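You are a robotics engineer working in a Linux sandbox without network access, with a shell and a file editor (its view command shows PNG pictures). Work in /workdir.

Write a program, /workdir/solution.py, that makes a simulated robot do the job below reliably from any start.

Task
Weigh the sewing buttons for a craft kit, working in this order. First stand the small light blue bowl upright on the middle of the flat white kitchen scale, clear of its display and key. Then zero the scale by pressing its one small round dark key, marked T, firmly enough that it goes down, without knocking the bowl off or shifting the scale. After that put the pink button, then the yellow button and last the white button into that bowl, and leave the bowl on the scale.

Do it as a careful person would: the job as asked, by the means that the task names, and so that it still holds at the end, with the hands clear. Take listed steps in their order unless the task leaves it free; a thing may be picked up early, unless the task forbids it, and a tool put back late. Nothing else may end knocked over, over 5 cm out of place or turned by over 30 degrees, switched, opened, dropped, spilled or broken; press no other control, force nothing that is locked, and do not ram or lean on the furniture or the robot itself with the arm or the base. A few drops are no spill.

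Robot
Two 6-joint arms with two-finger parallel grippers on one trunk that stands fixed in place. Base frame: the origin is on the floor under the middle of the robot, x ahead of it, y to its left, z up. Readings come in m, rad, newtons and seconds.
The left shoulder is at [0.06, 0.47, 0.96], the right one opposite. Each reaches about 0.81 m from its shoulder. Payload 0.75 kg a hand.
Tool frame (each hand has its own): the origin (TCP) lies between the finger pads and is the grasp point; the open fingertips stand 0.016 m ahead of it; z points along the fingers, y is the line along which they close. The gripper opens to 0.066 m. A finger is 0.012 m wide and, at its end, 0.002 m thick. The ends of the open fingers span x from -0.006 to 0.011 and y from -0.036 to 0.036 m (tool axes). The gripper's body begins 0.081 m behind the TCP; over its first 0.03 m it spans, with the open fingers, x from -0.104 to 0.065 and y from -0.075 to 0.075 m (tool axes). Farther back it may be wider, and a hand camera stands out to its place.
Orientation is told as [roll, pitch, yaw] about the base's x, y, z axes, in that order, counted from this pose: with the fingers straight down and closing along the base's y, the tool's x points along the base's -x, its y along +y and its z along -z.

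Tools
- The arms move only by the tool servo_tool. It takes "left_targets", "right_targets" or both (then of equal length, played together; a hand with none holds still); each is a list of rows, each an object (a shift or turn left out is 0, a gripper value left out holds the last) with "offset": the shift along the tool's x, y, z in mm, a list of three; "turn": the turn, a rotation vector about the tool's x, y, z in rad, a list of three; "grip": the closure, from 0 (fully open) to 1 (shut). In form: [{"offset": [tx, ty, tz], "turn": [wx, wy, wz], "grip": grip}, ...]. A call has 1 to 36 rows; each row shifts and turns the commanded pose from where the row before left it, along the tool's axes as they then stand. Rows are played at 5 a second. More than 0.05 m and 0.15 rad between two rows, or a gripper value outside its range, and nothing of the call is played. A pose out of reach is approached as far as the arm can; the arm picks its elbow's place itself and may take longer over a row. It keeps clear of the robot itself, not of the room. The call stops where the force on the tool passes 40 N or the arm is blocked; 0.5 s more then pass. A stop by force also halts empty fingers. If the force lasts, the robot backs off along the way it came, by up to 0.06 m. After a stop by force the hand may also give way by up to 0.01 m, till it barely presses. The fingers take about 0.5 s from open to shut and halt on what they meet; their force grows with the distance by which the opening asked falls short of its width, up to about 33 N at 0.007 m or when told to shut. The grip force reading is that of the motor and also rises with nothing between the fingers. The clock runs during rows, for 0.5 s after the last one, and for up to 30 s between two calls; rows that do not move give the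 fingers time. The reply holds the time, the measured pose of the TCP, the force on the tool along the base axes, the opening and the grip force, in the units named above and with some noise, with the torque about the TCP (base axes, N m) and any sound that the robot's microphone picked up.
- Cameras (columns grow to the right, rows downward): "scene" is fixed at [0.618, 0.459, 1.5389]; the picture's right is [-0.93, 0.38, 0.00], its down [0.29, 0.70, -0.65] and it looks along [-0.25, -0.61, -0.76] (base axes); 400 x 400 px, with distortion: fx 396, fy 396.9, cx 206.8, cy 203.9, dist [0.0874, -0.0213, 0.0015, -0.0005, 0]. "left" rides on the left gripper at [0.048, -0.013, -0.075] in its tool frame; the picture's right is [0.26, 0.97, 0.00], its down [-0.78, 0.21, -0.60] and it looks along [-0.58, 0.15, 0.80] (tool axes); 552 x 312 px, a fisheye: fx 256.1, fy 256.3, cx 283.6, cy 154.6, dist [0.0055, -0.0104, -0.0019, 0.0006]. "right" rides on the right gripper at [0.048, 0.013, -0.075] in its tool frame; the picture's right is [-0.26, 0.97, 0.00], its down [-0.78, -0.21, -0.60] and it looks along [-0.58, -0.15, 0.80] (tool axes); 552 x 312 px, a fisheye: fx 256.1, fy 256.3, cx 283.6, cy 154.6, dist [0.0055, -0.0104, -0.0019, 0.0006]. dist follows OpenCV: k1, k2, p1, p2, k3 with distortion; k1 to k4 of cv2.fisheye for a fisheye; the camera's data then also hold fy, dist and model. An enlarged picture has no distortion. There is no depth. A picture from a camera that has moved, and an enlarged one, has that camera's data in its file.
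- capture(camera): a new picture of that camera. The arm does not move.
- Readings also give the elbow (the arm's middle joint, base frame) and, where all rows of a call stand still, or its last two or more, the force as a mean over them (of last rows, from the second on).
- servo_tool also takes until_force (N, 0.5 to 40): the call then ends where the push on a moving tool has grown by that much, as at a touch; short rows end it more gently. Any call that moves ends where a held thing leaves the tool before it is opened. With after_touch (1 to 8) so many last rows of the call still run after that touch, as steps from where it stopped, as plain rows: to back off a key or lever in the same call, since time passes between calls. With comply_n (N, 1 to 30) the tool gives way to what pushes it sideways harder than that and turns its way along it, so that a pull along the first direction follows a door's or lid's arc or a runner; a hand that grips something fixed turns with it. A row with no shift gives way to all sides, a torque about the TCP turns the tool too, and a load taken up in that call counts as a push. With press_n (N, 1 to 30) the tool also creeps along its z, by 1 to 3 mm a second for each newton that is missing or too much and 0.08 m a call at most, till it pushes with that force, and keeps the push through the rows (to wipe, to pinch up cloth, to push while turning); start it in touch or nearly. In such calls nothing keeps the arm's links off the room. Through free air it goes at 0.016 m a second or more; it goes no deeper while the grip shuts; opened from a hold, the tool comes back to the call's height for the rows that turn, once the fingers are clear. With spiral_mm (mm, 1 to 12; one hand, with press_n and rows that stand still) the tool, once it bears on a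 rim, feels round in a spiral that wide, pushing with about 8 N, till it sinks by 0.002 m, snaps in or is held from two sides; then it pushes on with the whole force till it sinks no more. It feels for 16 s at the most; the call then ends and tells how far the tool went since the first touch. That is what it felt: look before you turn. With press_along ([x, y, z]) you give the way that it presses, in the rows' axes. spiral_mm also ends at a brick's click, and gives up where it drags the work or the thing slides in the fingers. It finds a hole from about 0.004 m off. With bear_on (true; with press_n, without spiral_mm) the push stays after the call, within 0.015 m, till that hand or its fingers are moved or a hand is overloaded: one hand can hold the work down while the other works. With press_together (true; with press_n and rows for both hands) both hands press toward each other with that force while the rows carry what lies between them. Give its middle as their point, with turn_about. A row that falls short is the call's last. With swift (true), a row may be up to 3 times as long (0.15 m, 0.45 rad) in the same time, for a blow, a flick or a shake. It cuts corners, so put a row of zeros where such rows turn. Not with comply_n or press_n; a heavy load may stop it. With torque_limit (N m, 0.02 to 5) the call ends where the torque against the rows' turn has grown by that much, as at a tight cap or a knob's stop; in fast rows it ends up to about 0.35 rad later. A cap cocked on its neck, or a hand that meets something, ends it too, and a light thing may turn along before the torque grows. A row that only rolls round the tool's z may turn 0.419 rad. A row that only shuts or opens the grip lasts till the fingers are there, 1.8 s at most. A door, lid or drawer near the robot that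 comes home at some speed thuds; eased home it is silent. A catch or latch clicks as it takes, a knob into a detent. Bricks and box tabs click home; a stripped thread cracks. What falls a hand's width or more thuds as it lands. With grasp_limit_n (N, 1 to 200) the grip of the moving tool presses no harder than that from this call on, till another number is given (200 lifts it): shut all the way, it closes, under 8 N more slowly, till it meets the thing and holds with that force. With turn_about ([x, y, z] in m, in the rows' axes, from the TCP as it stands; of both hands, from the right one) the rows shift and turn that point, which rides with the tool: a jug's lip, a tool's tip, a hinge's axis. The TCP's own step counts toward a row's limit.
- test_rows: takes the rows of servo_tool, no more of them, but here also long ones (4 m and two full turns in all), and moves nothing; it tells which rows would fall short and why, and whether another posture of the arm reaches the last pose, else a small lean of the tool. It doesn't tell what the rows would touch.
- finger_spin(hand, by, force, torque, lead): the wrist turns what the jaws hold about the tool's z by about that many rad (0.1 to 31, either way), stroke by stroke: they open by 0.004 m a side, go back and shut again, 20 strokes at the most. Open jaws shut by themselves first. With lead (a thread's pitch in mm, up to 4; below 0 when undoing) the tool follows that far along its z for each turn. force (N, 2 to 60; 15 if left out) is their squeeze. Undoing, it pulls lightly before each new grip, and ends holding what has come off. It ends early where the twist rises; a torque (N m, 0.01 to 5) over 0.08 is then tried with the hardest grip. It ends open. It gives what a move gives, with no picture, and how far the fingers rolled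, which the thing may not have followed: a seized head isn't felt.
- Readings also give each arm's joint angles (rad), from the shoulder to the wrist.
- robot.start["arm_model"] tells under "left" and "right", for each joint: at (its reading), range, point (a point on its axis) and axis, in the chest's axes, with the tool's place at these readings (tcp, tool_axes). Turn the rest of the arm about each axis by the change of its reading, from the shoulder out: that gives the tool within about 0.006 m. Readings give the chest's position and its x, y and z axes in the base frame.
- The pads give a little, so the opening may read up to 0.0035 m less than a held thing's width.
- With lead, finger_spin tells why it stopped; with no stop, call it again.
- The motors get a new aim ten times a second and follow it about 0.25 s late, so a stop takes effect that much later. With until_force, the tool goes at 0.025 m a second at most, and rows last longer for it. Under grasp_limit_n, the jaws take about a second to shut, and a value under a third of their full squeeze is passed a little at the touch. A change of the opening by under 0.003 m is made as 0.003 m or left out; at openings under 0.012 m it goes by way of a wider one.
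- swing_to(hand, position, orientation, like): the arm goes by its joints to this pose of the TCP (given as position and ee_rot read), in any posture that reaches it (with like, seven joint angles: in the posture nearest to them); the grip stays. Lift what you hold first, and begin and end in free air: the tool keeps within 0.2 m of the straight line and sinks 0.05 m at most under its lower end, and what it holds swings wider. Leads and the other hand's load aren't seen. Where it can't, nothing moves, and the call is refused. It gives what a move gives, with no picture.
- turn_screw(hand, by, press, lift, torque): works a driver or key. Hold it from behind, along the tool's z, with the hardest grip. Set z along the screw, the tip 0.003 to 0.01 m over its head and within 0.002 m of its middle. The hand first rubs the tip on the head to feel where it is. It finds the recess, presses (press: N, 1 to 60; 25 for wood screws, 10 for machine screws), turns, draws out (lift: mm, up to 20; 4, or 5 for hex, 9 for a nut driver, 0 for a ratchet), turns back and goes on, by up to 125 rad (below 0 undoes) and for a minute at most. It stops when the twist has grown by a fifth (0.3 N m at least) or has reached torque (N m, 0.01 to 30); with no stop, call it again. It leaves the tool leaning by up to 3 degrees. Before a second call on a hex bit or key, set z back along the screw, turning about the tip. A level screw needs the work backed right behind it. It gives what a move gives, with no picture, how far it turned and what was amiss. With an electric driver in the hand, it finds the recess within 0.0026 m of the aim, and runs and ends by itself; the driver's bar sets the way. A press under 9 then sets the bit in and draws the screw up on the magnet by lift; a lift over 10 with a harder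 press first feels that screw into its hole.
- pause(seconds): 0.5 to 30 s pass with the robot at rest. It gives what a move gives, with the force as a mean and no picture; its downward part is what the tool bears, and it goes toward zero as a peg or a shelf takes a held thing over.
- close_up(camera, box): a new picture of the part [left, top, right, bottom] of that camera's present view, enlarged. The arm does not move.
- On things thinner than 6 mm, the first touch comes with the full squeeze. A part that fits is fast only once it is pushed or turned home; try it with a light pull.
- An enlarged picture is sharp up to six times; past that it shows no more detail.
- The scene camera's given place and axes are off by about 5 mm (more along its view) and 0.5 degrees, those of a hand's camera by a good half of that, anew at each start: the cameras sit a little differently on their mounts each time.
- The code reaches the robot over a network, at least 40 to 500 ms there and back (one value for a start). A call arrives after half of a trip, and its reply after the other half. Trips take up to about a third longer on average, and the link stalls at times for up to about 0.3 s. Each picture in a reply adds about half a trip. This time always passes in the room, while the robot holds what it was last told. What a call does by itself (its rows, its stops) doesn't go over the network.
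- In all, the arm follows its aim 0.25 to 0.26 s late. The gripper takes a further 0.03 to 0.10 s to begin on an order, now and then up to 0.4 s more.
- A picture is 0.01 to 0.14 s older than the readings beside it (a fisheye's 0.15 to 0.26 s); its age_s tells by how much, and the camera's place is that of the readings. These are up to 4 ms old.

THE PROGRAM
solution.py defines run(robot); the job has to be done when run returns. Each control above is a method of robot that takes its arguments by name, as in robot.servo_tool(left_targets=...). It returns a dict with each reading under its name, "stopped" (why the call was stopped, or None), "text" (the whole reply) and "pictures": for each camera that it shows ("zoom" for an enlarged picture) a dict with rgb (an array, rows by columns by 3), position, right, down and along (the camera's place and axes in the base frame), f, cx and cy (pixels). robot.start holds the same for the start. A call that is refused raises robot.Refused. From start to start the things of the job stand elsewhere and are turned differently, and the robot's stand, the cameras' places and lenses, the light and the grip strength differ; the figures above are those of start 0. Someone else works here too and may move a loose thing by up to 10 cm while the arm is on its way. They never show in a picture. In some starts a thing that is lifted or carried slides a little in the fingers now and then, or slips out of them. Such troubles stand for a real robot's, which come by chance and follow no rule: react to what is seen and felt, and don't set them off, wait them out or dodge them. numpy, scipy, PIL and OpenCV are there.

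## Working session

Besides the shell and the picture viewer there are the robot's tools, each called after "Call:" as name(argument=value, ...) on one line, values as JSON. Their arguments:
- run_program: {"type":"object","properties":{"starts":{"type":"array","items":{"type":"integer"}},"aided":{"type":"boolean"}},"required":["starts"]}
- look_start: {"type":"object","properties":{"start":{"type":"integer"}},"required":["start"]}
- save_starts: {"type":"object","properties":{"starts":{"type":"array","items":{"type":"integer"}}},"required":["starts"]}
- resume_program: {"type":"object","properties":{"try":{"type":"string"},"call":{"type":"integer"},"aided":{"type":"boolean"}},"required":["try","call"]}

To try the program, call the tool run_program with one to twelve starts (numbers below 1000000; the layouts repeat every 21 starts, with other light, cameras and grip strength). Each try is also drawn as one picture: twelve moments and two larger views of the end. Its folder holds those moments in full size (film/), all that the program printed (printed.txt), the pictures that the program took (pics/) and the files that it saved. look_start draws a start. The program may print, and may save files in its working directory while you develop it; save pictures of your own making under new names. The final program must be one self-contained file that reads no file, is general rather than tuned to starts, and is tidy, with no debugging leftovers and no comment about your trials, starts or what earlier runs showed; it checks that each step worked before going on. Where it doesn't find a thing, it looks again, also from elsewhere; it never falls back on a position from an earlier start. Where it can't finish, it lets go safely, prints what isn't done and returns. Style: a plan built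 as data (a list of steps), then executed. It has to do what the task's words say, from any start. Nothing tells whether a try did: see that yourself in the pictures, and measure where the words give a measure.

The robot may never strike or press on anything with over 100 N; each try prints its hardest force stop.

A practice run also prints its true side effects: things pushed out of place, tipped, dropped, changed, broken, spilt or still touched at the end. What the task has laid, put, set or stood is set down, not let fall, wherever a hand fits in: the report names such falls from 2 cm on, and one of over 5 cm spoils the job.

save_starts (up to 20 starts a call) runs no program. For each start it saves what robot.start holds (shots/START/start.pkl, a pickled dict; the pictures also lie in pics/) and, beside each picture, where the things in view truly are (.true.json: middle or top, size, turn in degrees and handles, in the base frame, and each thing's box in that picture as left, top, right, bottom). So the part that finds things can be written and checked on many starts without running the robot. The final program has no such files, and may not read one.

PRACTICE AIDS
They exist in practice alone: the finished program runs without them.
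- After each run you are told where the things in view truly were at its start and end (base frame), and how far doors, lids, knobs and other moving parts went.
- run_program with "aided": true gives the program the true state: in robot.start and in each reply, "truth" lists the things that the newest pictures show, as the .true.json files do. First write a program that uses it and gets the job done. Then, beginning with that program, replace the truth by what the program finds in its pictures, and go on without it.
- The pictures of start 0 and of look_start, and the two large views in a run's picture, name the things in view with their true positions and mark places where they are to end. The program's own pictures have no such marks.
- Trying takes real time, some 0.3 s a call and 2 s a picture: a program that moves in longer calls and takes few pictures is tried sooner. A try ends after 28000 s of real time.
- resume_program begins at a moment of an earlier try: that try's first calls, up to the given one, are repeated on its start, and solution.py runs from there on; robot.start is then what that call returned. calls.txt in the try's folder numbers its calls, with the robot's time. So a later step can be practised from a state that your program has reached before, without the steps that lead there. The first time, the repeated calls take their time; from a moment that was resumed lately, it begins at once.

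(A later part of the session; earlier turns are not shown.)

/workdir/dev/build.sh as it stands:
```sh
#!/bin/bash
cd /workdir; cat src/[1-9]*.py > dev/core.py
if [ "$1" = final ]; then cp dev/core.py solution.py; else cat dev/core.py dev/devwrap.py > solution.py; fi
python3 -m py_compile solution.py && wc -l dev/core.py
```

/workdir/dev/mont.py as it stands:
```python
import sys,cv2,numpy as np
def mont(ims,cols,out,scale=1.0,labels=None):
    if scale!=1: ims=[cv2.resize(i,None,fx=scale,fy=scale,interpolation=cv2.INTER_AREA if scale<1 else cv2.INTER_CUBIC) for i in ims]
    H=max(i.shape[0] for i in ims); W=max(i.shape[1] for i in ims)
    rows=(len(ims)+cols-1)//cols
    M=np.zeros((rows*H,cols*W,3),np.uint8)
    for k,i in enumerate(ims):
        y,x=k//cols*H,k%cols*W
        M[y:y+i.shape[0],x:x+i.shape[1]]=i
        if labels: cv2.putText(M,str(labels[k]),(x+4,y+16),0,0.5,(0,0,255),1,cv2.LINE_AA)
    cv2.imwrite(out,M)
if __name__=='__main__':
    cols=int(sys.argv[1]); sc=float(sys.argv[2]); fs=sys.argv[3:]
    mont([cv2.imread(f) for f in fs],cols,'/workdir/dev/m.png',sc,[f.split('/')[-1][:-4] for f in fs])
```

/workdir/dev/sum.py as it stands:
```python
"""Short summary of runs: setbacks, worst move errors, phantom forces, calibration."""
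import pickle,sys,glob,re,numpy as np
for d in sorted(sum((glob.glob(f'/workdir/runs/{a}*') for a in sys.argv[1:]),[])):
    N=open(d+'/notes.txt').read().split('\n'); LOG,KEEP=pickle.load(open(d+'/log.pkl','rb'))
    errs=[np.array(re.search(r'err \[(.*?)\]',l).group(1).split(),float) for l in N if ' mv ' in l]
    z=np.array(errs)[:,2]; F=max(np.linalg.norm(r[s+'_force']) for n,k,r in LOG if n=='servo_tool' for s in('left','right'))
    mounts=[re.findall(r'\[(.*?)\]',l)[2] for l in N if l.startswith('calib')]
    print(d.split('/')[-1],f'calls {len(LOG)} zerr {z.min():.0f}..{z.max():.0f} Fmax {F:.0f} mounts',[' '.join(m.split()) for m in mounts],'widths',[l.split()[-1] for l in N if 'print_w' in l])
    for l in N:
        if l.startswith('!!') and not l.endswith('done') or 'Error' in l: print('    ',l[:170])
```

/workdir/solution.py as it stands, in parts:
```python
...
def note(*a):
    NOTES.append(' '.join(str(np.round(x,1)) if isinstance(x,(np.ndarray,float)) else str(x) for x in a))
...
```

Call:
run_program(starts=[1000,26,22], aided=true)

```text
start 1000: the program ran to its end; ended at 273 s after 164 calls; force stops 0; side effects: none; picture: runs/030_start1000/film.png
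truly, at the start (base frame, m): small bowl middle [0.704, -0.178, 0.783], turned -122.0 degrees; kitchen scale pan top [0.529, -0.037, 0.778], turned -45.0 degrees; kitchen scale tare button middle [0.494, -0.149, 0.779], slid to -0.0 (shut 0.0, open 0.002); button middle [0.453, 0.094, 0.762], turned 7.0 degrees; button middle [0.378, 0.146, 0.762], turned 32.0 degrees; button middle [0.322, 0.009, 0.762], turned -174.0 degrees; kitchen scale middle [0.516, -0.049, 0.769], turned -45.0 degrees; light green florist tape middle [0.53, 0.247, 0.766], turned -45.0 degrees
truly, at the end (base frame, m): small bowl middle [0.527, -0.04, 0.801], turned -101.0 degrees; kitchen scale pan top [0.529, -0.037, 0.778], turned -45.0 degrees; kitchen scale tare button middle [0.494, -0.149, 0.779], slid to -0.0 (shut 0.0, open 0.002); button middle [0.533, -0.049, 0.787], turned 1.0 degrees; button middle [0.533, -0.05, 0.791], turned 28.0 degrees; button middle [0.529, -0.024, 0.787], turned 161.0 degrees; gift note middle [0.622, 0.339, 0.761], its own corners [[0.61, 0.288, 0.76], [0.674, 0.352, 0.76], [0.635, 0.391, 0.76], [0.571, 0.327, 0.76]], 100% lying open; light green florist tape middle [0.53, 0.247, 0.766], turned -45.0 degrees; florist wire middle [0.612, 0.251, 0.761]
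truly, parts that move: kitchen scale tare button slides from 0 (shut) to 2 (open) mm: -0 at the start, -0 to 2 on the way, -0 at the end
done

start 26: the program ran to its end; ended at 328 s after 165 calls; force stops 0; side effects: none; picture: runs/030_start26/film.png
truly, at the start (base frame, m): small bowl middle [0.672, -0.228, 0.783], turned -96.0 degrees; kitchen scale pan top [0.529, 0.034, 0.778], turned -45.0 degrees; kitchen scale tare button middle [0.494, -0.078, 0.779], slid to -0.0 (shut 0.0, open 0.002); button middle [0.456, 0.23, 0.762], turned -123.0 degrees; button middle [0.374, 0.134, 0.762], turned -92.0 degrees; button middle [0.315, 0.088, 0.762], turned -40.0 degrees; kitchen scale middle [0.516, 0.021, 0.769], turned -45.0 degrees; light green florist tape middle [0.53, 0.318, 0.766], turned -45.0 degrees; florist wire middle [0.612, 0.322, 0.761]; crepe leaf middle [0.654, 0.23, 0.762], its own corners [[0.63, 0.192, 0.763], [0.686, 0.24, 0.764], [0.667, 0.261, 0.763], [0.614, 0.21, 0.763]], 100% lying open; florist wire middle [0.626, 0.307, 0.761]; florist wire middle [0.641, 0.292, 0.761]; crepe leaf middle [0.689, 0.194, 0.762], its own corners [[0.669, 0.154, 0.763], [0.721, 0.207, 0.764], [0.7, 0.227, 0.763], [0.651, 0.171, 0.763]], 100% lying open; gift note middle [0.622, 0.41, 0.761], its own corners [[0.61, 0.359, 0.76], [0.674, 0.422, 0.76], [0.635, 0.461, 0.76], [0.571, 0.398, 0.76]], 100% lying open; crepe petal middle [0.718, 0.12, 0.761], its own corners [[0.709, 0.093, 0.762], [0.742, 0.117, 0.762], [0.72, 0.144, 0.762], [0.69, 0.117, 0.761]], 100% lying open; crepe petal middle [0.737, 0.047, 0.761], its own corners [[0.745, 0.02, 0.762], [0.759, 0.057, 0.762], [0.725, 0.068, 0.762], [0.715, 0.029, 0.762]],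 100% lying open
truly, at the end (base frame, m): small bowl middle [0.529, 0.035, 0.801], turned -68.0 degrees; kitchen scale pan top [0.529, 0.034, 0.778], turned -45.0 degrees; kitchen scale tare button middle [0.494, -0.078, 0.779], slid to -0.0 (shut 0.0, open 0.002); button middle [0.54, 0.029, 0.787], turned -136.0 degrees; button middle [0.535, 0.033, 0.791], turned -90.0 degrees; button middle [0.539, 0.03, 0.795], turned -12.0 degrees; light green florist tape middle [0.53, 0.318, 0.766], turned -45.0 degrees; gift note middle [0.622, 0.41, 0.761], its own corners [[0.61, 0.359, 0.76], [0.674, 0.422, 0.76], [0.635, 0.461, 0.76], [0.571, 0.398, 0.76]], 100% lying open; florist wire middle [0.612, 0.322, 0.761]; florist wire middle [0.626, 0.307, 0.761]; florist wire middle [0.641, 0.292, 0.761]
truly, parts that move: kitchen scale tare button slides from 0 (shut) to 2 (open) mm: -0 at the start, -0 to 2 on the way, -0 at the end
done

start 22: the program ran to its end; ended at 291 s after 170 calls; force stops 0; side effects: none; picture: runs/030_start22/film.png
truly, at the start (base frame, m): small bowl middle [0.615, -0.138, 0.783], turned -93.0 degrees; kitchen scale pan top [0.529, 0.034, 0.778], turned -45.0 degrees; kitchen scale tare button middle [0.494, -0.078, 0.779], slid to -0.0 (shut 0.0, open 0.002); button middle [0.407, 0.21, 0.762], turned -47.0 degrees; button middle [0.382, 0.119, 0.762], turned 20.0 degrees; button middle [0.344, 0.059, 0.762], turned 177.0 degrees; kitchen scale middle [0.516, 0.021, 0.769], turned -45.0 degrees; light green florist tape middle [0.53, 0.318, 0.766], turned -45.0 degrees
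truly, at the end (base frame, m): small bowl middle [0.531, 0.038, 0.801], turned -68.0 degrees; kitchen scale pan top [0.529, 0.034, 0.778], turned -45.0 degrees; kitchen scale tare button middle [0.494, -0.078, 0.779], slid to -0.0 (shut 0.0, open 0.002); button middle [0.537, 0.035, 0.787], turned -51.0 degrees; button middle [0.538, 0.032, 0.791], turned 28.0 degrees; button middle [0.535, 0.035, 0.795], turned -178.0 degrees; light green florist tape middle [0.53, 0.318, 0.766], turned -45.0 degrees; gift note middle [0.622, 0.41, 0.761], its own corners [[0.61, 0.359, 0.76], [0.673, 0.423, 0.76], [0.634, 0.462, 0.76], [0.571, 0.398, 0.76]], 100% lying open; florist wire middle [0.611, 0.322, 0.761]; florist wire middle [0.626, 0.307, 0.761]; florist wire middle [0.641, 0.292, 0.761]
truly, parts that move: kitchen scale tare button slides from 0 (shut) to 2 (open) mm: -0 at the start, -0 to 2 on the way, -0 at the end
put the white button into the bowl: the white button has been moved
done
```

```bash
cd /workdir && python3 dev/sum.py 030; python3 dev/mont.py 3 0.8 $(for s in 1000 26 22; do ls runs/030_start$s/pics/*_scene.png | tail -1; done); dev/build.sh final; awk 'length>120' solution.py; grep -c "note(\|pickle" solution.py
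```

```text
030_start1000 calls 165 zerr -10..11 Fmax 33 mounts ['-1.7 -1.2 1.6', '-6. -3.8 4.6'] widths ['29.1']
030_start22 calls 171 zerr -8..10 Fmax 33 mounts ['-0.1 2.3 2.1', '-1.3 -4.9 1.6'] widths ['29.1']
     !! [136] put the white button into the bowl: the white button has been moved
030_start26 calls 166 zerr -10..12 Fmax 35 mounts ['-0.9 -2.6 0.5', '-2.2 -0.2 -0.5'] widths ['29.4']
1113 dev/core.py
0
```

View /workdir/dev/m.png

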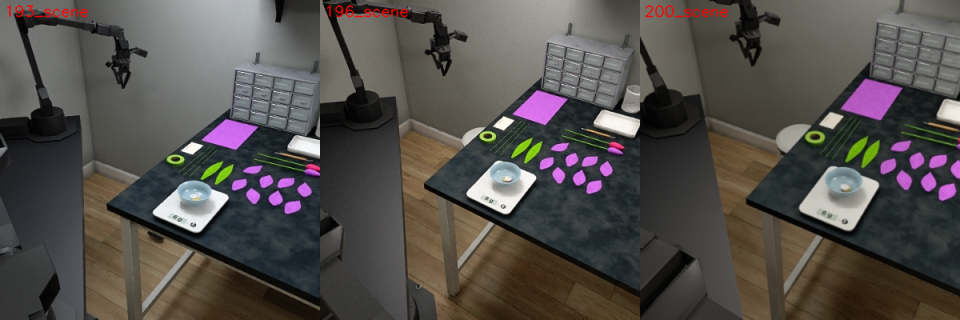

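Call:
run_program(starts=[2018,2019,2020,2021,2022,2023,2024,2025,2026,2027,2028], aided=false)

```text
start 2018: the program ran to its end; ended at 251 s after 151 calls; force stops 0; side effects: none; picture: runs/031_start2018/film.png
truly, at the start (base frame, m): small bowl middle [0.711, -0.205, 0.783], turned -115.0 degrees; kitchen scale pan top [0.529, 0.034, 0.778], turned -45.0 degrees; kitchen scale tare button middle [0.494, -0.078, 0.779], slid to -0.0 (shut 0.0, open 0.002); button middle [0.434, 0.27, 0.762], turned 70.0 degrees; button middle [0.34, 0.145, 0.762], turned 155.0 degrees; button middle [0.309, 0.11, 0.762], turned -140.0 degrees; kitchen scale middle [0.516, 0.021, 0.769], turned -45.0 degrees
truly, at the end (base frame, m): small bowl middle [0.528, 0.031, 0.801], turned -93.0 degrees; kitchen scale pan top [0.529, 0.034, 0.778], turned -45.0 degrees; kitchen scale tare button middle [0.494, -0.078, 0.779], slid to -0.0 (shut 0.0, open 0.002); button middle [0.534, 0.028, 0.787], turned 57.0 degrees; button middle [0.532, 0.026, 0.791], turned 163.0 degrees; button middle [0.531, 0.028, 0.795], turned -120.0 degrees; light green florist tape middle [0.53, 0.318, 0.766], turned -45.0 degrees; gift note middle [0.622, 0.41, 0.761], its own corners [[0.61, 0.359, 0.76], [0.674, 0.422, 0.76], [0.635, 0.461, 0.76], [0.571, 0.398, 0.76]], 100% lying open; florist wire middle [0.612, 0.322, 0.761]; florist wire middle [0.626, 0.307, 0.761]; florist wire middle [0.641, 0.292, 0.761]
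truly, parts that move: kitchen scale tare button slides from 0 (shut) to 2 (open) mm: -0 at the start, -0 to 2 on the way, -0 at the end
done

start 2019: the program ran to its end; ended at 261 s after 172 calls; force stops 0; side effects: none; picture: runs/031_start2019/film.png
truly, at the start (base frame, m): small bowl middle [0.642, -0.195, 0.783], turned -142.0 degrees; kitchen scale pan top [0.529, 0.034, 0.778], turned -45.0 degrees; kitchen scale tare button middle [0.494, -0.078, 0.779], slid to -0.0 (shut 0.0, open 0.002); button middle [0.441, 0.281, 0.762], turned -152.0 degrees; button middle [0.404, 0.1, 0.762], turned 119.0 degrees; button middle [0.353, 0.042, 0.762], turned -94.0 degrees; kitchen scale middle [0.516, 0.021, 0.769], turned -45.0 degrees; light green florist tape middle [0.53, 0.318, 0.766], turned -45.0 degrees; crepe leaf middle [0.654, 0.23, 0.762], its own corners [[0.63, 0.192, 0.763], [0.686, 0.24, 0.764], [0.667, 0.261, 0.763], [0.614, 0.21, 0.763]], 100% lying open; florist wire middle [0.612, 0.322, 0.761]; florist wire middle [0.626, 0.307, 0.761]; florist wire middle [0.641, 0.292, 0.761]; crepe leaf middle [0.689, 0.194, 0.762], its own corners [[0.669, 0.154, 0.763], [0.721, 0.207, 0.764], [0.7, 0.227, 0.763], [0.651, 0.171, 0.763]], 100% lying open
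truly, at the end (base frame, m): small bowl middle [0.531, 0.034, 0.801], turned -121.0 degrees; kitchen scale pan top [0.529, 0.034, 0.778], turned -45.0 degrees; kitchen scale tare button middle [0.494, -0.078, 0.779], slid to -0.0 (shut 0.0, open 0.002); button middle [0.54, 0.031, 0.787], turned -170.0 degrees; button middle [0.536, 0.031, 0.791], turned 109.0 degrees; button middle [0.542, 0.025, 0.795], turned -97.0 degrees; light green florist tape middle [0.53, 0.318, 0.766], turned -45.0 degrees; gift note middle [0.622, 0.41, 0.761], its own corners [[0.61, 0.359, 0.76], [0.674, 0.422, 0.76], [0.635, 0.461, 0.76], [0.571, 0.398, 0.76]], 100% lying open; florist wire middle [0.612, 0.322, 0.761]; florist wire middle [0.626, 0.307, 0.761]; florist wire middle [0.641, 0.292, 0.761]
truly, parts that move: kitchen scale tare button slides from 0 (shut) to 2 (open) mm: -0 at the start, -0 to 2 on the way, -0 at the end
put the yellow button into the bowl: the yellow button has been moved
done

start 2020: the program ran to its end; ended at 291 s after 186 calls; force stops 0; side effects: none; picture: runs/031_start2020/film.png
truly, at the start (base frame, m): small bowl middle [0.641, -0.23, 0.783], turned -28.0 degrees; kitchen scale pan top [0.529, -0.037, 0.778], turned -45.0 degrees; kitchen scale tare button middle [0.494, -0.149, 0.779], slid to -0.0 (shut 0.0, open 0.002); button middle [0.452, 0.19, 0.762], turned -174.0 degrees; button middle [0.351, 0.107, 0.762], turned -36.0 degrees; button middle [0.332, 0.052, 0.762], turned 46.0 degrees; kitchen scale middle [0.516, -0.049, 0.769], turned -45.0 degrees; light green florist tape middle [0.53, 0.247, 0.766], turned -45.0 degrees; florist wire middle [0.612, 0.251, 0.761]; florist wire middle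 [0.626, 0.236, 0.761]; crepe leaf middle [0.654, 0.159, 0.762], its own corners [[0.63, 0.121, 0.763], [0.686, 0.169, 0.764], [0.667, 0.19, 0.763], [0.614, 0.14, 0.763]], 100% lying open; florist wire middle [0.641, 0.221, 0.761]; crepe leaf middle [0.689, 0.124, 0.762], its own corners [[0.669, 0.084, 0.763], [0.721, 0.137, 0.764], [0.7, 0.156, 0.763], [0.651, 0.101, 0.763]], 100% lying open
truly, at the end (base frame, m): small bowl middle [0.53, -0.032, 0.801], turned 4.0 degrees; kitchen scale pan top [0.529, -0.037, 0.778], turned -45.0 degrees; kitchen scale tare button middle [0.494, -0.149, 0.779], slid to -0.0 (shut 0.0, open 0.002); button middle [0.536, -0.043, 0.787], turned 177.0 degrees; button middle [0.541, -0.045, 0.791], turned -21.0 degrees; button middle [0.538, -0.044, 0.795], turned 55.0 degrees; gift note middle [0.622, 0.339, 0.761], its own corners [[0.61, 0.288, 0.76], [0.674, 0.352, 0.76], [0.635, 0.391, 0.76], [0.571, 0.327, 0.76]], 100% lying open; light green florist tape middle [0.53, 0.247, 0.766], turned -45.0 degrees; florist wire middle [0.612, 0.251, 0.761]
truly, parts that move: kitchen scale tare button slides from 0 (shut) to 2 (open) mm: -0 at the start, -0 to 2 on the way, -0 at the end
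put the white button into the bowl: the left arm was stopped: stopped in row 10 (left hand): the held thing left the tool; the commanded pose is now the measured one
done

start 2021: the program ran to its end; ended at 239 s after 159 calls; force stops 0; side effects: none; picture: runs/031_start2021/film.png
truly, at the start (base frame, m): small bowl middle [0.672, -0.228, 0.783], turned -96.0 degrees; kitchen scale pan top [0.529, 0.034, 0.778], turned -45.0 degrees; kitchen scale tare button middle [0.494, -0.078, 0.779], slid to -0.0 (shut 0.0, open 0.002); button middle [0.456, 0.23, 0.762], turned -123.0 degrees; button middle [0.374, 0.134, 0.762], turned -92.0 degrees; button middle [0.315, 0.088, 0.762], turned -40.0 degrees; kitchen scale middle [0.516, 0.021, 0.769], turned -45.0 degrees
truly, at the end (base frame, m): small bowl middle [0.529, 0.035, 0.801], turned -70.0 degrees; kitchen scale pan top [0.529, 0.034, 0.778], turned -45.0 degrees; kitchen scale tare button middle [0.494, -0.078, 0.779], slid to -0.0 (shut 0.0, open 0.002); button middle [0.537, 0.032, 0.787], turned -135.0 degrees; button middle [0.537, 0.03, 0.791], turned -91.0 degrees; button middle [0.534, 0.033, 0.795], turned -27.0 degrees; light green florist tape middle [0.53, 0.318, 0.766], turned -45.0 degrees; gift note middle [0.622, 0.41, 0.761], its own corners [[0.61, 0.359, 0.76], [0.674, 0.422, 0.76], [0.635, 0.461, 0.76], [0.571, 0.398, 0.76]], 100% lying open; florist wire middle [0.612, 0.322, 0.761]; florist wire middle [0.626, 0.307, 0.761]; florist wire middle [0.641, 0.292, 0.761]
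truly, parts that move: kitchen scale tare button slides from 0 (shut) to 2 (open) mm: -0 at the start, -0 to 2 on the way, -0 at the end
done

start 2022: the program ran to its end; ended at 309 s after 169 calls; force stops 0; side effects: none; picture: runs/031_start2022/film.png
truly, at the start (base frame, m): small bowl middle [0.653, -0.186, 0.783], turned -178.0 degrees; kitchen scale pan top [0.529, 0.034, 0.778], turned -45.0 degrees; kitchen scale tare button middle [0.494, -0.078, 0.779], slid to -0.0 (shut 0.0, open 0.002); button middle [0.483, 0.272, 0.762], turned -49.0 degrees; button middle [0.488, 0.167, 0.762], turned 58.0 degrees; button middle [0.286, 0.104, 0.762], turned -28.0 degrees; kitchen scale middle [0.516, 0.021, 0.769], turned -45.0 degrees; light green florist tape middle [0.53, 0.318, 0.766], turned -45.0 degrees
truly, at the end (base frame, m): small bowl middle [0.528, 0.034, 0.801], turned -155.0 degrees; kitchen scale pan top [0.529, 0.034, 0.778], turned -45.0 degrees; kitchen scale tare button middle [0.494, -0.078, 0.779], slid to -0.0 (shut 0.0, open 0.002); button middle [0.534, 0.029, 0.787], turned -68.0 degrees; button middle [0.537, 0.025, 0.791], turned 51.0 degrees; button middle [0.532, 0.028, 0.795], turned -15.0 degrees; light green florist tape middle [0.53, 0.318, 0.766], turned -45.0 degrees; gift note middle [0.622, 0.41, 0.761], its own corners [[0.61, 0.359, 0.76], [0.673, 0.423, 0.76], [0.634, 0.462, 0.76], [0.571, 0.398, 0.76]], 100% lying open; florist wire middle [0.611, 0.322, 0.761]; florist wire middle [0.626, 0.307, 0.761]; florist wire middle [0.641, 0.292, 0.761]
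truly, parts that move: kitchen scale tare button slides from 0 (shut) to 2 (open) mm: -0 at the start, -0 to 2 on the way, -0 at the end
done

start 2023: the program ran to its end; ended at 304 s after 160 calls; force stops 0; side effects: none; picture: runs/031_start2023/film.png
truly, at the start (base frame, m): small bowl middle [0.6, -0.229, 0.783], turned 139.0 degrees; kitchen scale pan top [0.529, -0.037, 0.778], turned -45.0 degrees; kitchen scale tare button middle [0.494, -0.149, 0.779], slid to -0.0 (shut 0.0, open 0.002); button middle [0.484, 0.097, 0.762], turned 59.0 degrees; button middle [0.409, 0.134, 0.762], turned -58.0 degrees; button middle [0.356, 0.095, 0.762], turned 3.0 degrees; kitchen scale middle [0.516, -0.049, 0.769], turned -45.0 degrees; light green florist tape middle [0.53, 0.247, 0.766], turned -45.0 degrees
truly, at the end (base frame, m): small bowl middle [0.529, -0.035, 0.801], turned 159.0 degrees; kitchen scale pan top [0.529, -0.037, 0.778], turned -45.0 degrees; kitchen scale tare button middle [0.494, -0.149, 0.779], slid to -0.0 (shut 0.0, open 0.002); button middle [0.537, -0.04, 0.787], turned 55.0 degrees; button middle [0.539, -0.046, 0.791], turned -64.0 degrees; button middle [0.537, -0.044, 0.795], turned 4.0 degrees; light green florist tape middle [0.53, 0.247, 0.766], turned -45.0 degrees; gift note middle [0.622, 0.339, 0.761], its own corners [[0.61, 0.288, 0.76], [0.674, 0.352, 0.76], [0.635, 0.391, 0.76], [0.571, 0.327, 0.76]], 100% lying open; florist wire middle [0.612, 0.251, 0.761]
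truly, parts that move: kitchen scale tare button slides from 0 (shut) to 2 (open) mm: -0 at the start, -0 to 2 on the way, -0 at the end
done

start 2024: the program ran to its end; ended at 308 s after 168 calls; force stops 0; side effects: none; picture: runs/031_start2024/film.png
truly, at the start (base frame, m): small bowl middle [0.654, -0.156, 0.783], turned -65.0 degrees; kitchen scale pan top [0.529, -0.037, 0.778], turned -45.0 degrees; kitchen scale tare button middle [0.494, -0.149, 0.779], slid to -0.0 (shut 0.0, open 0.002); button middle [0.477, 0.188, 0.762], turned -31.0 degrees; button middle [0.398, 0.093, 0.762], turned -12.0 degrees; button middle [0.393, 0.044, 0.762], turned -79.0 degrees; kitchen scale middle [0.516, -0.049, 0.769], turned -45.0 degrees; light green florist tape middle [0.53, 0.248, 0.766], turned -45.0 degrees
truly, at the end (base frame, m): small bowl middle [0.533, -0.035, 0.801], turned -51.0 degrees; kitchen scale pan top [0.529, -0.037, 0.778], turned -45.0 degrees; kitchen scale tare button middle [0.494, -0.149, 0.779], slid to -0.0 (shut 0.0, open 0.002); button middle [0.536, -0.04, 0.787], turned -46.0 degrees; button middle [0.544, -0.047, 0.791], turned -8.0 degrees; button middle [0.549, -0.048, 0.795], turned -72.0 degrees; light green florist tape middle [0.53, 0.248, 0.766], turned -45.0 degrees; gift note middle [0.622, 0.34, 0.761], its own corners [[0.61, 0.288, 0.76], [0.673, 0.352, 0.76], [0.634, 0.391, 0.76], [0.571, 0.327, 0.76]], 100% lying open; florist wire middle [0.612, 0.251, 0.761]
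truly, parts that move: kitchen scale tare button slides from 0 (shut) to 2 (open) mm: -0 at the start, -0 to 2 on the way, -0 at the end
done

start 2025: the program ran to its end; ended at 251 s after 160 calls; force stops 0; side effects: none; picture: runs/031_start2025/film.png
truly, at the start (base frame, m): small bowl middle [0.67, -0.21, 0.783], turned 96.0 degrees; kitchen scale pan top [0.529, 0.034, 0.778], turned -45.0 degrees; kitchen scale tare button middle [0.494, -0.078, 0.779], slid to -0.0 (shut 0.0, open 0.002); button middle [0.513, 0.192, 0.762], turned -156.0 degrees; button middle [0.391, 0.21, 0.762], turned -82.0 degrees; button middle [0.358, 0.132, 0.762], turned 170.0 degrees; light green florist tape middle [0.53, 0.318, 0.766], turned -45.0 degrees; kitchen scale middle [0.516, 0.021, 0.769], turned -45.0 degrees; florist wire middle [0.612, 0.322, 0.761]; crepe leaf middle [0.654, 0.23, 0.762], its own corners [[0.63, 0.192, 0.763], [0.686, 0.24, 0.764], [0.667, 0.261, 0.763], [0.614, 0.21, 0.763]], 100% lying open; florist wire middle [0.626, 0.307, 0.761]; florist wire middle [0.641, 0.292, 0.761]; crepe leaf middle [0.689, 0.194, 0.762], its own corners [[0.669, 0.154, 0.763], [0.721, 0.207, 0.764], [0.7, 0.227, 0.763], [0.651, 0.171, 0.763]], 100% lying open; gift note middle [0.622, 0.41, 0.761], its own corners [[0.61, 0.359, 0.76], [0.674, 0.422, 0.76], [0.635, 0.461, 0.76], [0.571, 0.398, 0.76]], 100% lying open; crepe petal middle [0.718, 0.12, 0.761], its own corners [[0.709, 0.093, 0.762], [0.742, 0.117, 0.762], [0.72, 0.144, 0.762], [0.69, 0.117, 0.761]], 100% lying open; crepe petal middle [0.737, 0.047, 0.761], its own corners [[0.745, 0.02, 0.762], [0.759, 0.057, 0.762], [0.725, 0.068, 0.762], [0.715, 0.029, 0.762]],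 100% lying open
truly, at the end (base frame, m): small bowl middle [0.529, 0.039, 0.801], turned 111.0 degrees; kitchen scale pan top [0.529, 0.034, 0.778], turned -45.0 degrees; kitchen scale tare button middle [0.494, -0.078, 0.779], slid to -0.0 (shut 0.0, open 0.002); button middle [0.532, 0.035, 0.787], turned -169.0 degrees; button middle [0.536, 0.033, 0.791], turned -87.0 degrees; button middle [0.534, 0.035, 0.795], turned 176.0 degrees; light green florist tape middle [0.53, 0.318, 0.766], turned -45.0 degrees; gift note middle [0.622, 0.41, 0.761], its own corners [[0.61, 0.359, 0.76], [0.674, 0.422, 0.76], [0.635, 0.461, 0.76], [0.571, 0.398, 0.76]], 100% lying open; florist wire middle [0.612, 0.322, 0.761]; florist wire middle [0.626, 0.307, 0.761]; florist wire middle [0.641, 0.292, 0.761]
truly, parts that move: kitchen scale tare button slides from 0 (shut) to 2 (open) mm: -0 at the start, -0 to 2 on the way, -0 at the end
done

start 2026: the program ran to its end; ended at 246 s after 157 calls; force stops 0; side effects: none; picture: runs/031_start2026/film.png
truly, at the start (base frame, m): small bowl middle [0.687, -0.231, 0.783], turned -85.0 degrees; kitchen scale pan top [0.529, -0.037, 0.778], turned -45.0 degrees; kitchen scale tare button middle [0.494, -0.149, 0.779], slid to -0.0 (shut 0.0, open 0.002); button middle [0.484, 0.141, 0.762], turned -159.0 degrees; button middle [0.385, 0.117, 0.762], turned 35.0 degrees; button middle [0.328, 0.096, 0.762], turned 78.0 degrees; kitchen scale middle [0.516, -0.049, 0.769], turned -45.0 degrees; light green florist tape middle [0.53, 0.247, 0.766], turned -45.0 degrees
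truly, at the end (base frame, m): small bowl middle [0.529, -0.04, 0.801], turned -66.0 degrees; kitchen scale pan top [0.529, -0.037, 0.778], turned -45.0 degrees; kitchen scale tare button middle [0.494, -0.149, 0.779], slid to -0.0 (shut 0.0, open 0.002); button middle [0.537, -0.051, 0.787], turned -170.0 degrees; button middle [0.538, -0.054, 0.791], turned 41.0 degrees; button middle [0.538, -0.052, 0.795], turned 83.0 degrees; light green florist tape middle [0.53, 0.247, 0.766], turned -45.0 degrees; florist wire middle [0.612, 0.251, 0.761]
truly, parts that move: kitchen scale tare button slides from 0 (shut) to 2 (open) mm: -0 at the start, -0 to 2 on the way, -0 at the end
done

start 2027: the program ran to its end; ended at 282 s after 159 calls; force stops 0; side effects: none; picture: runs/031_start2027/film.png
truly, at the start (base frame, m): small bowl middle [0.691, -0.242, 0.783], turned -139.0 degrees; kitchen scale pan top [0.529, -0.037, 0.778], turned -45.0 degrees; kitchen scale tare button middle [0.494, -0.149, 0.779], slid to -0.0 (shut 0.0, open 0.002); button middle [0.45, 0.195, 0.762], turned -36.0 degrees; button middle [0.334, 0.101, 0.762], turned -43.0 degrees; button middle [0.343, 0.007, 0.762], turned -71.0 degrees; kitchen scale middle [0.516, -0.049, 0.769], turned -45.0 degrees; light green florist tape middle [0.53, 0.248, 0.766], turned -45.0 degrees; florist wire middle [0.612, 0.251, 0.761]; crepe leaf middle [0.654, 0.159, 0.762], its own corners [[0.63, 0.121, 0.763], [0.686, 0.17, 0.764], [0.667, 0.191, 0.763], [0.614, 0.14, 0.763]], 100% lying open; florist wire middle [0.626, 0.236, 0.761]; florist wire middle [0.641, 0.222, 0.761]; crepe leaf middle [0.689, 0.124, 0.762], its own corners [[0.669, 0.084, 0.763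], [0.721, 0.137, 0.764], [0.7, 0.156, 0.763], [0.651, 0.101, 0.763]], 100% lying open; gift note middle [0.622, 0.34, 0.761], its own corners [[0.61, 0.288, 0.76], [0.673, 0.352, 0.76], [0.634, 0.391, 0.76], [0.571, 0.327, 0.76]], 100% lying open; crepe petal middle [0.718, 0.049, 0.761], its own corners [[0.709, 0.022, 0.762], [0.742, 0.046, 0.762], [0.72, 0.073, 0.762], [0.69, 0.046, 0.761]], 100% lying open
truly, at the end (base frame, m): small bowl middle [0.531, -0.037, 0.801], turned -124.0 degrees; kitchen scale pan top [0.529, -0.036, 0.778], turned -45.0 degrees; kitchen scale tare button middle [0.494, -0.149, 0.779], slid to -0.0 (shut 0.0, open 0.002); button middle [0.536, -0.044, 0.791], turned -37.0 degrees; button middle [0.545, -0.052, 0.795], turned -59.0 degrees; gift note middle [0.622, 0.34, 0.761], its own corners [[0.61, 0.288, 0.76], [0.673, 0.352, 0.76], [0.634, 0.391, 0.76], [0.571, 0.327, 0.76]], 100% lying open; light green florist tape middle [0.53, 0.248, 0.766], turned -45.0 degrees; florist wire middle [0.612, 0.251, 0.761]
truly, parts that move: kitchen scale tare button slides from 0 (shut) to 2 (open) mm: -0 at the start, -0 to 2 on the way, -0 at the end
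done

start 2028: the program ran to its end; ended at 289 s after 165 calls; force stops 0; side effects: none; picture: runs/031_start2028/film.png
truly, at the start (base frame, m): small bowl middle [0.484, -0.177, 0.783], turned -58.0 degrees; kitchen scale pan top [0.448, 0.0, 0.778], turned -90.0 degrees; kitchen scale tare button middle [0.344, -0.055, 0.779], slid to -0.0 (shut 0.0, open 0.002); button middle [0.52, 0.194, 0.762], turned -68.0 degrees; button middle [0.413, 0.185, 0.762], turned 78.0 degrees; button middle [0.369, 0.214, 0.762], turned 97.0 degrees; kitchen scale middle [0.43, 0.0, 0.769], turned -90.0 degrees; crepe petal middle [0.604, -0.138, 0.761], its own corners [[0.591, -0.163, 0.762], [0.627, -0.146, 0.762], [0.61, -0.114, 0.762], [0.576, -0.135, 0.762]], 100% lying open; crepe petal middle [0.628, -0.208, 0.762], its own corners [[0.608, -0.228, 0.762], [0.648, -0.222, 0.761], [0.641, -0.188, 0.761], [0.602, -0.197, 0.762]], 100% lying open; crepe petal middle [0.617, -0.268, 0.761], its own corners [[0.591, -0.28, 0.762], [0.631, -0.289, 0.762], [0.637, -0.253, 0.762], [0.596, -0.248, 0.761]], 100% lying open; crepe petal middle [0.642, -0.073, 0.761], its own corners [[0.617, -0.086, 0.762], [0.657, -0.092, 0.762], [0.661, -0.058, 0.762], [0.62, -0.055, 0.761]], 100% lying open; light green florist tape middle [0.65, 0.2, 0.766], turned -90.0 degrees; crepe petal middle [0.713, -0.144, 0.761], its own corners [[0.691, -0.162, 0.762], [0.731, -0.161, 0.762], [0.728, -0.125, 0.762], [0.688, -0.13, 0.761]], 100% lying open; crepe leaf middle [0.675, 0.0, 0.762], its own corners [[0.632, -0.014, 0.763], [0.706, -0.013, 0.764], [0.705, 0.015, 0.763], [0.632, 0.011, 0.763]], 100% lying open; crepe petal middle [0.729, -0.272, 0.762], its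 own corners [[0.71, -0.293, 0.762], [0.75, -0.285, 0.761], [0.741, -0.251, 0.761], [0.702, -0.263, 0.762]], 100% lying open; crepe petal middle [0.742, -0.206, 0.761], its own corners [[0.714, -0.214, 0.762], [0.753, -0.229, 0.762], [0.764, -0.194, 0.762], [0.724, -0.184, 0.762]], 100% lying open
truly, at the end (base frame, m): small bowl middle [0.451, 0.003, 0.801], turned -41.0 degrees; kitchen scale pan top [0.448, 0.0, 0.778], turned -90.0 degrees; kitchen scale tare button middle [0.344, -0.055, 0.779], slid to -0.0 (shut 0.0, open 0.002); button middle [0.458, -0.005, 0.787], turned -85.0 degrees; button middle [0.455, -0.004, 0.791], turned 66.0 degrees; button middle [0.458, -0.009, 0.795], turned 92.0 degrees; crepe petal middle [0.617, -0.268, 0.761], its own corners [[0.591, -0.28, 0.762], [0.631, -0.289, 0.762], [0.637, -0.253, 0.762], [0.596, -0.248, 0.761]], 100% lying open
truly, parts that move: kitchen scale tare button slides from 0 (shut) to 2 (open) mm: -0 at the start, -0 to 2 on the way, -0 at the end
put the yellow button into the bowl: the yellow button is not where it was
done
```

```bash
cd /workdir && ls runs | tail -30 && cat dev/final_view.py && python3 dev/final_view.py 031; ls -la dev/m.png
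```

```text
028_start72
028_start73
028_start74
028_start75
028_start76
029_start1000
029_start1001
029_start1002
029_start1003
029_start1004
029_start1005
029_start1006
029_start1007
029_start1008
029_start1009
029_start1010
030_start1000
030_start22
030_start26
031_start2018
031_start2019
031_start2020
031_start2021
031_start2022
031_start2023
031_start2024
031_start2025
031_start2026
031_start2027
031_start2028
import sys,glob,json; sys.path.insert(0,'/workdir/dev')
from core import *
from mont import mont
def load(f):
    j=json.load(open(f[:-4]+'.json')); j['rgb']=cv2.imread(f)[...,::-1]; return j
ims=[];lab=[]
for d in sorted(sum((glob.glob(f'/workdir/runs/{a}*') for a in sys.argv[1:]),[])):
    fs=sorted(glob.glob(d+'/pics/*.png'))
    z=[f for f in fs if 'zoom' in f][-1]; v=View(load(z))
    sc=find_scale(View(load([f for f in fs if 'scene' in f][-1])))
    x,y=grid(0.095,0.11,0.0007)
    im=v.colours(sc.point(np.concatenate([-y,-x],-1)))
    ims.append((np.clip(np.nan_to_num(im),0,1)*255).astype(np.uint8)[...,::-1].copy()); lab.append(d.split('start')[-1])
mont(ims,4,'/workdir/dev/m.png',1,lab)
-rw-r--r-- 1 agent agent 1223496 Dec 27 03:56 dev/m.png
```

View /workdir/dev/m.png

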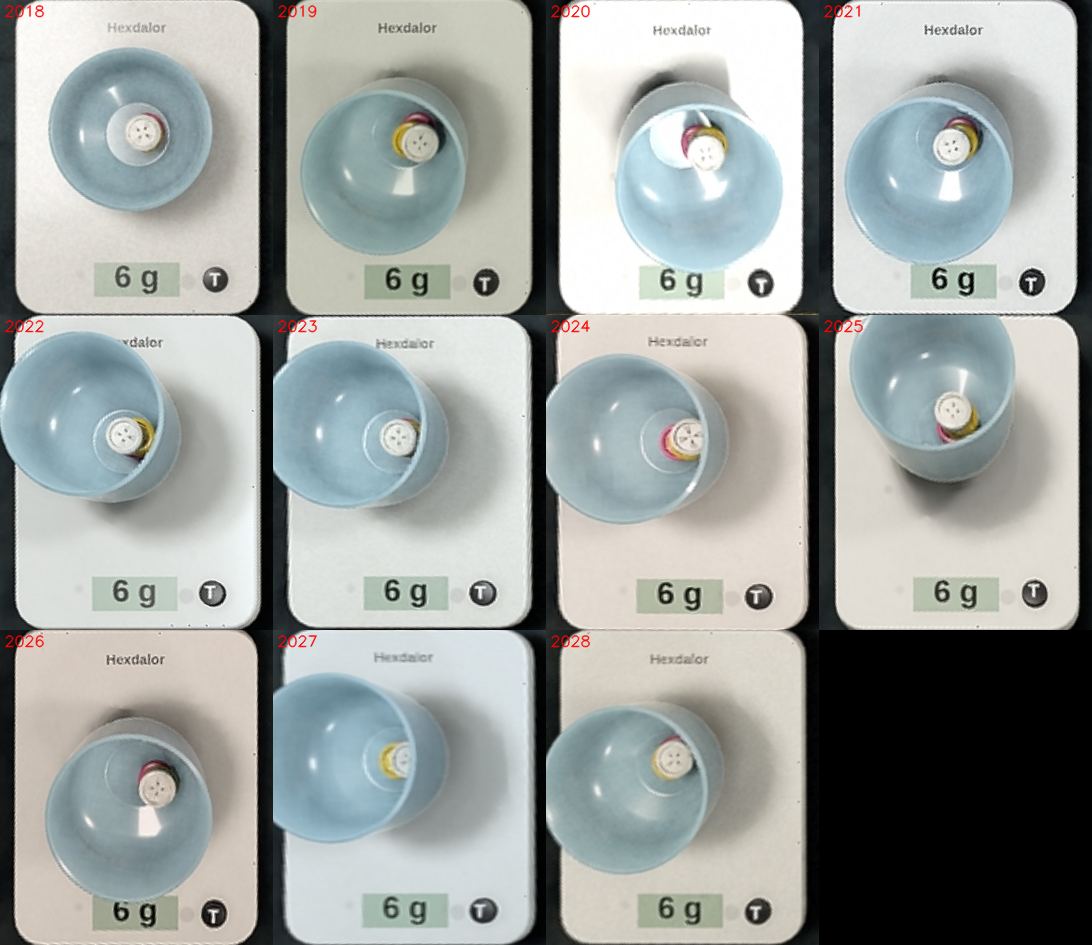

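```bash
cd /workdir && for d in runs/031_start*; do echo "== $d"; cat $d/printed.txt | head -12; done; ls -la --time-style=full-iso solution.py; ls -ld --time-style=full-iso runs/031_start2018; wc -l solution.py; python3 -m py_compile solution.py && echo ok; grep -nE "open\(|imread|imwrite|truth|pickle|\.json" solution.py; sed -n 1,25p solution.py; tail -60 solution.py
```

```text
== runs/031_start2018
done
== runs/031_start2019
put the yellow button into the bowl: the yellow button has been moved
done
== runs/031_start2020
put the white button into the bowl: the left arm was stopped: stopped in row 10 (left hand): the held thing left the tool; the commanded pose is now the measured one
done
== runs/031_start2021
done
== runs/031_start2022
done
== runs/031_start2023
done
== runs/031_start2024
done
== runs/031_start2025
done
== runs/031_start2026
done
== runs/031_start2027
done
== runs/031_start2028
put the yellow button into the bowl: the yellow button is not where it was
done
-rw-r--r-- 1 agent agent 53850 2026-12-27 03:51:46.296862683 +0000 solution.py
drwxr-xr-x 4 agent agent 4096 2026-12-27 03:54:59.881876496 +0000 runs/031_start2018
1113 solution.py
ok
"""Weigh sewing buttons: stand the bowl on the scale, zero it, put three buttons into the bowl.

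The scene camera tells roughly where things are.  Each hand's camera is matched to the scale and
to its own fingertips, and then guides that hand from close by.  Heights are finished by touch.
All lengths are in metres, all places in the base frame.
"""
from collections import namedtuple
from contextlib import suppress
from copy import copy
from itertools import product

import cv2
import numpy as np
from scipy.ndimage import gaussian_filter1d
from scipy.optimize import least_squares
from scipy.spatial.transform import Rotation

# ---------------------------------------------------------------- the things

TABLE = 0.76
UP = np.array([0.0, 0.0, 1.0])
CORNERS = np.array([(1, 1, 0), (-1, 1, 0), (-1, -1, 0), (1, -1, 0)])

# On the scale, the first axis runs from its middle away from the display, the second to the left.
SCALE_HALF = np.array([0.110, 0.085])
    def put_in_bowl(self, button):
        self.keep_bowl_on_scale()
        if button in self.taken and self.shows_in_bowl(self.hand_for(self.bowl), button):
            return
        try:
            hand = self.pick_up(button)
        except Unseen:
            if button in self.laid:
                print(f"the {button.name} is taken to be in the bowl: it left the hand there, and shows nowhere else")
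                return
            if button not in self.taken:
                raise
            hand = self.pick_up_tilted(button)
        self.taken.add(button)
        self.lay_in_bowl(hand, button)
        if not self.shows_in_bowl(hand, button):
            raise Setback(f"the {button.name} does not show in the bowl")

    def check_result(self):
        self.keep_bowl_on_scale()


# Each step: what it is for, its action and that action's arguments.
PLAN = [
    ("find the scale", Job.find_the_scale),
    ("match the left hand's camera", Job.match_camera, "left"),
    ("match the right hand's camera", Job.match_camera, "right"),
    ("stand the bowl on the scale", Job.stand_bowl),
    ("zero the scale", Job.zero_scale),
    ("put the pink button into the bowl", Job.put_in_bowl, PINK),
    ("put the yellow button into the bowl", Job.put_in_bowl, YELLOW),
    ("put the white button into the bowl", Job.put_in_bowl, WHITE),
    ("leave the bowl on the scale", Job.check_result),
]
ATTEMPTS = 8


def carry_out(job, title, action, *arguments):
    """Try a step until it has worked (True) or the attempts are used up (False)."""
    for _ in range(ATTEMPTS):
        try:
            job.survey()
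            action(job, *arguments)
            return True
        except Setback as setback:
            print(f"{title}: {setback}")
            for hand in job.hands.values():
                with suppress(Setback):
                    hand.let_go()
    return False


def run(robot):
    job = Job(robot)
    remaining = list(PLAN)
    while remaining and carry_out(job, *remaining[0]):
        del remaining[0]
    with suppress(Setback):
        job.park()
    print("not done: " + "; ".join(step[0] for step in remaining) if remaining else "done")
```

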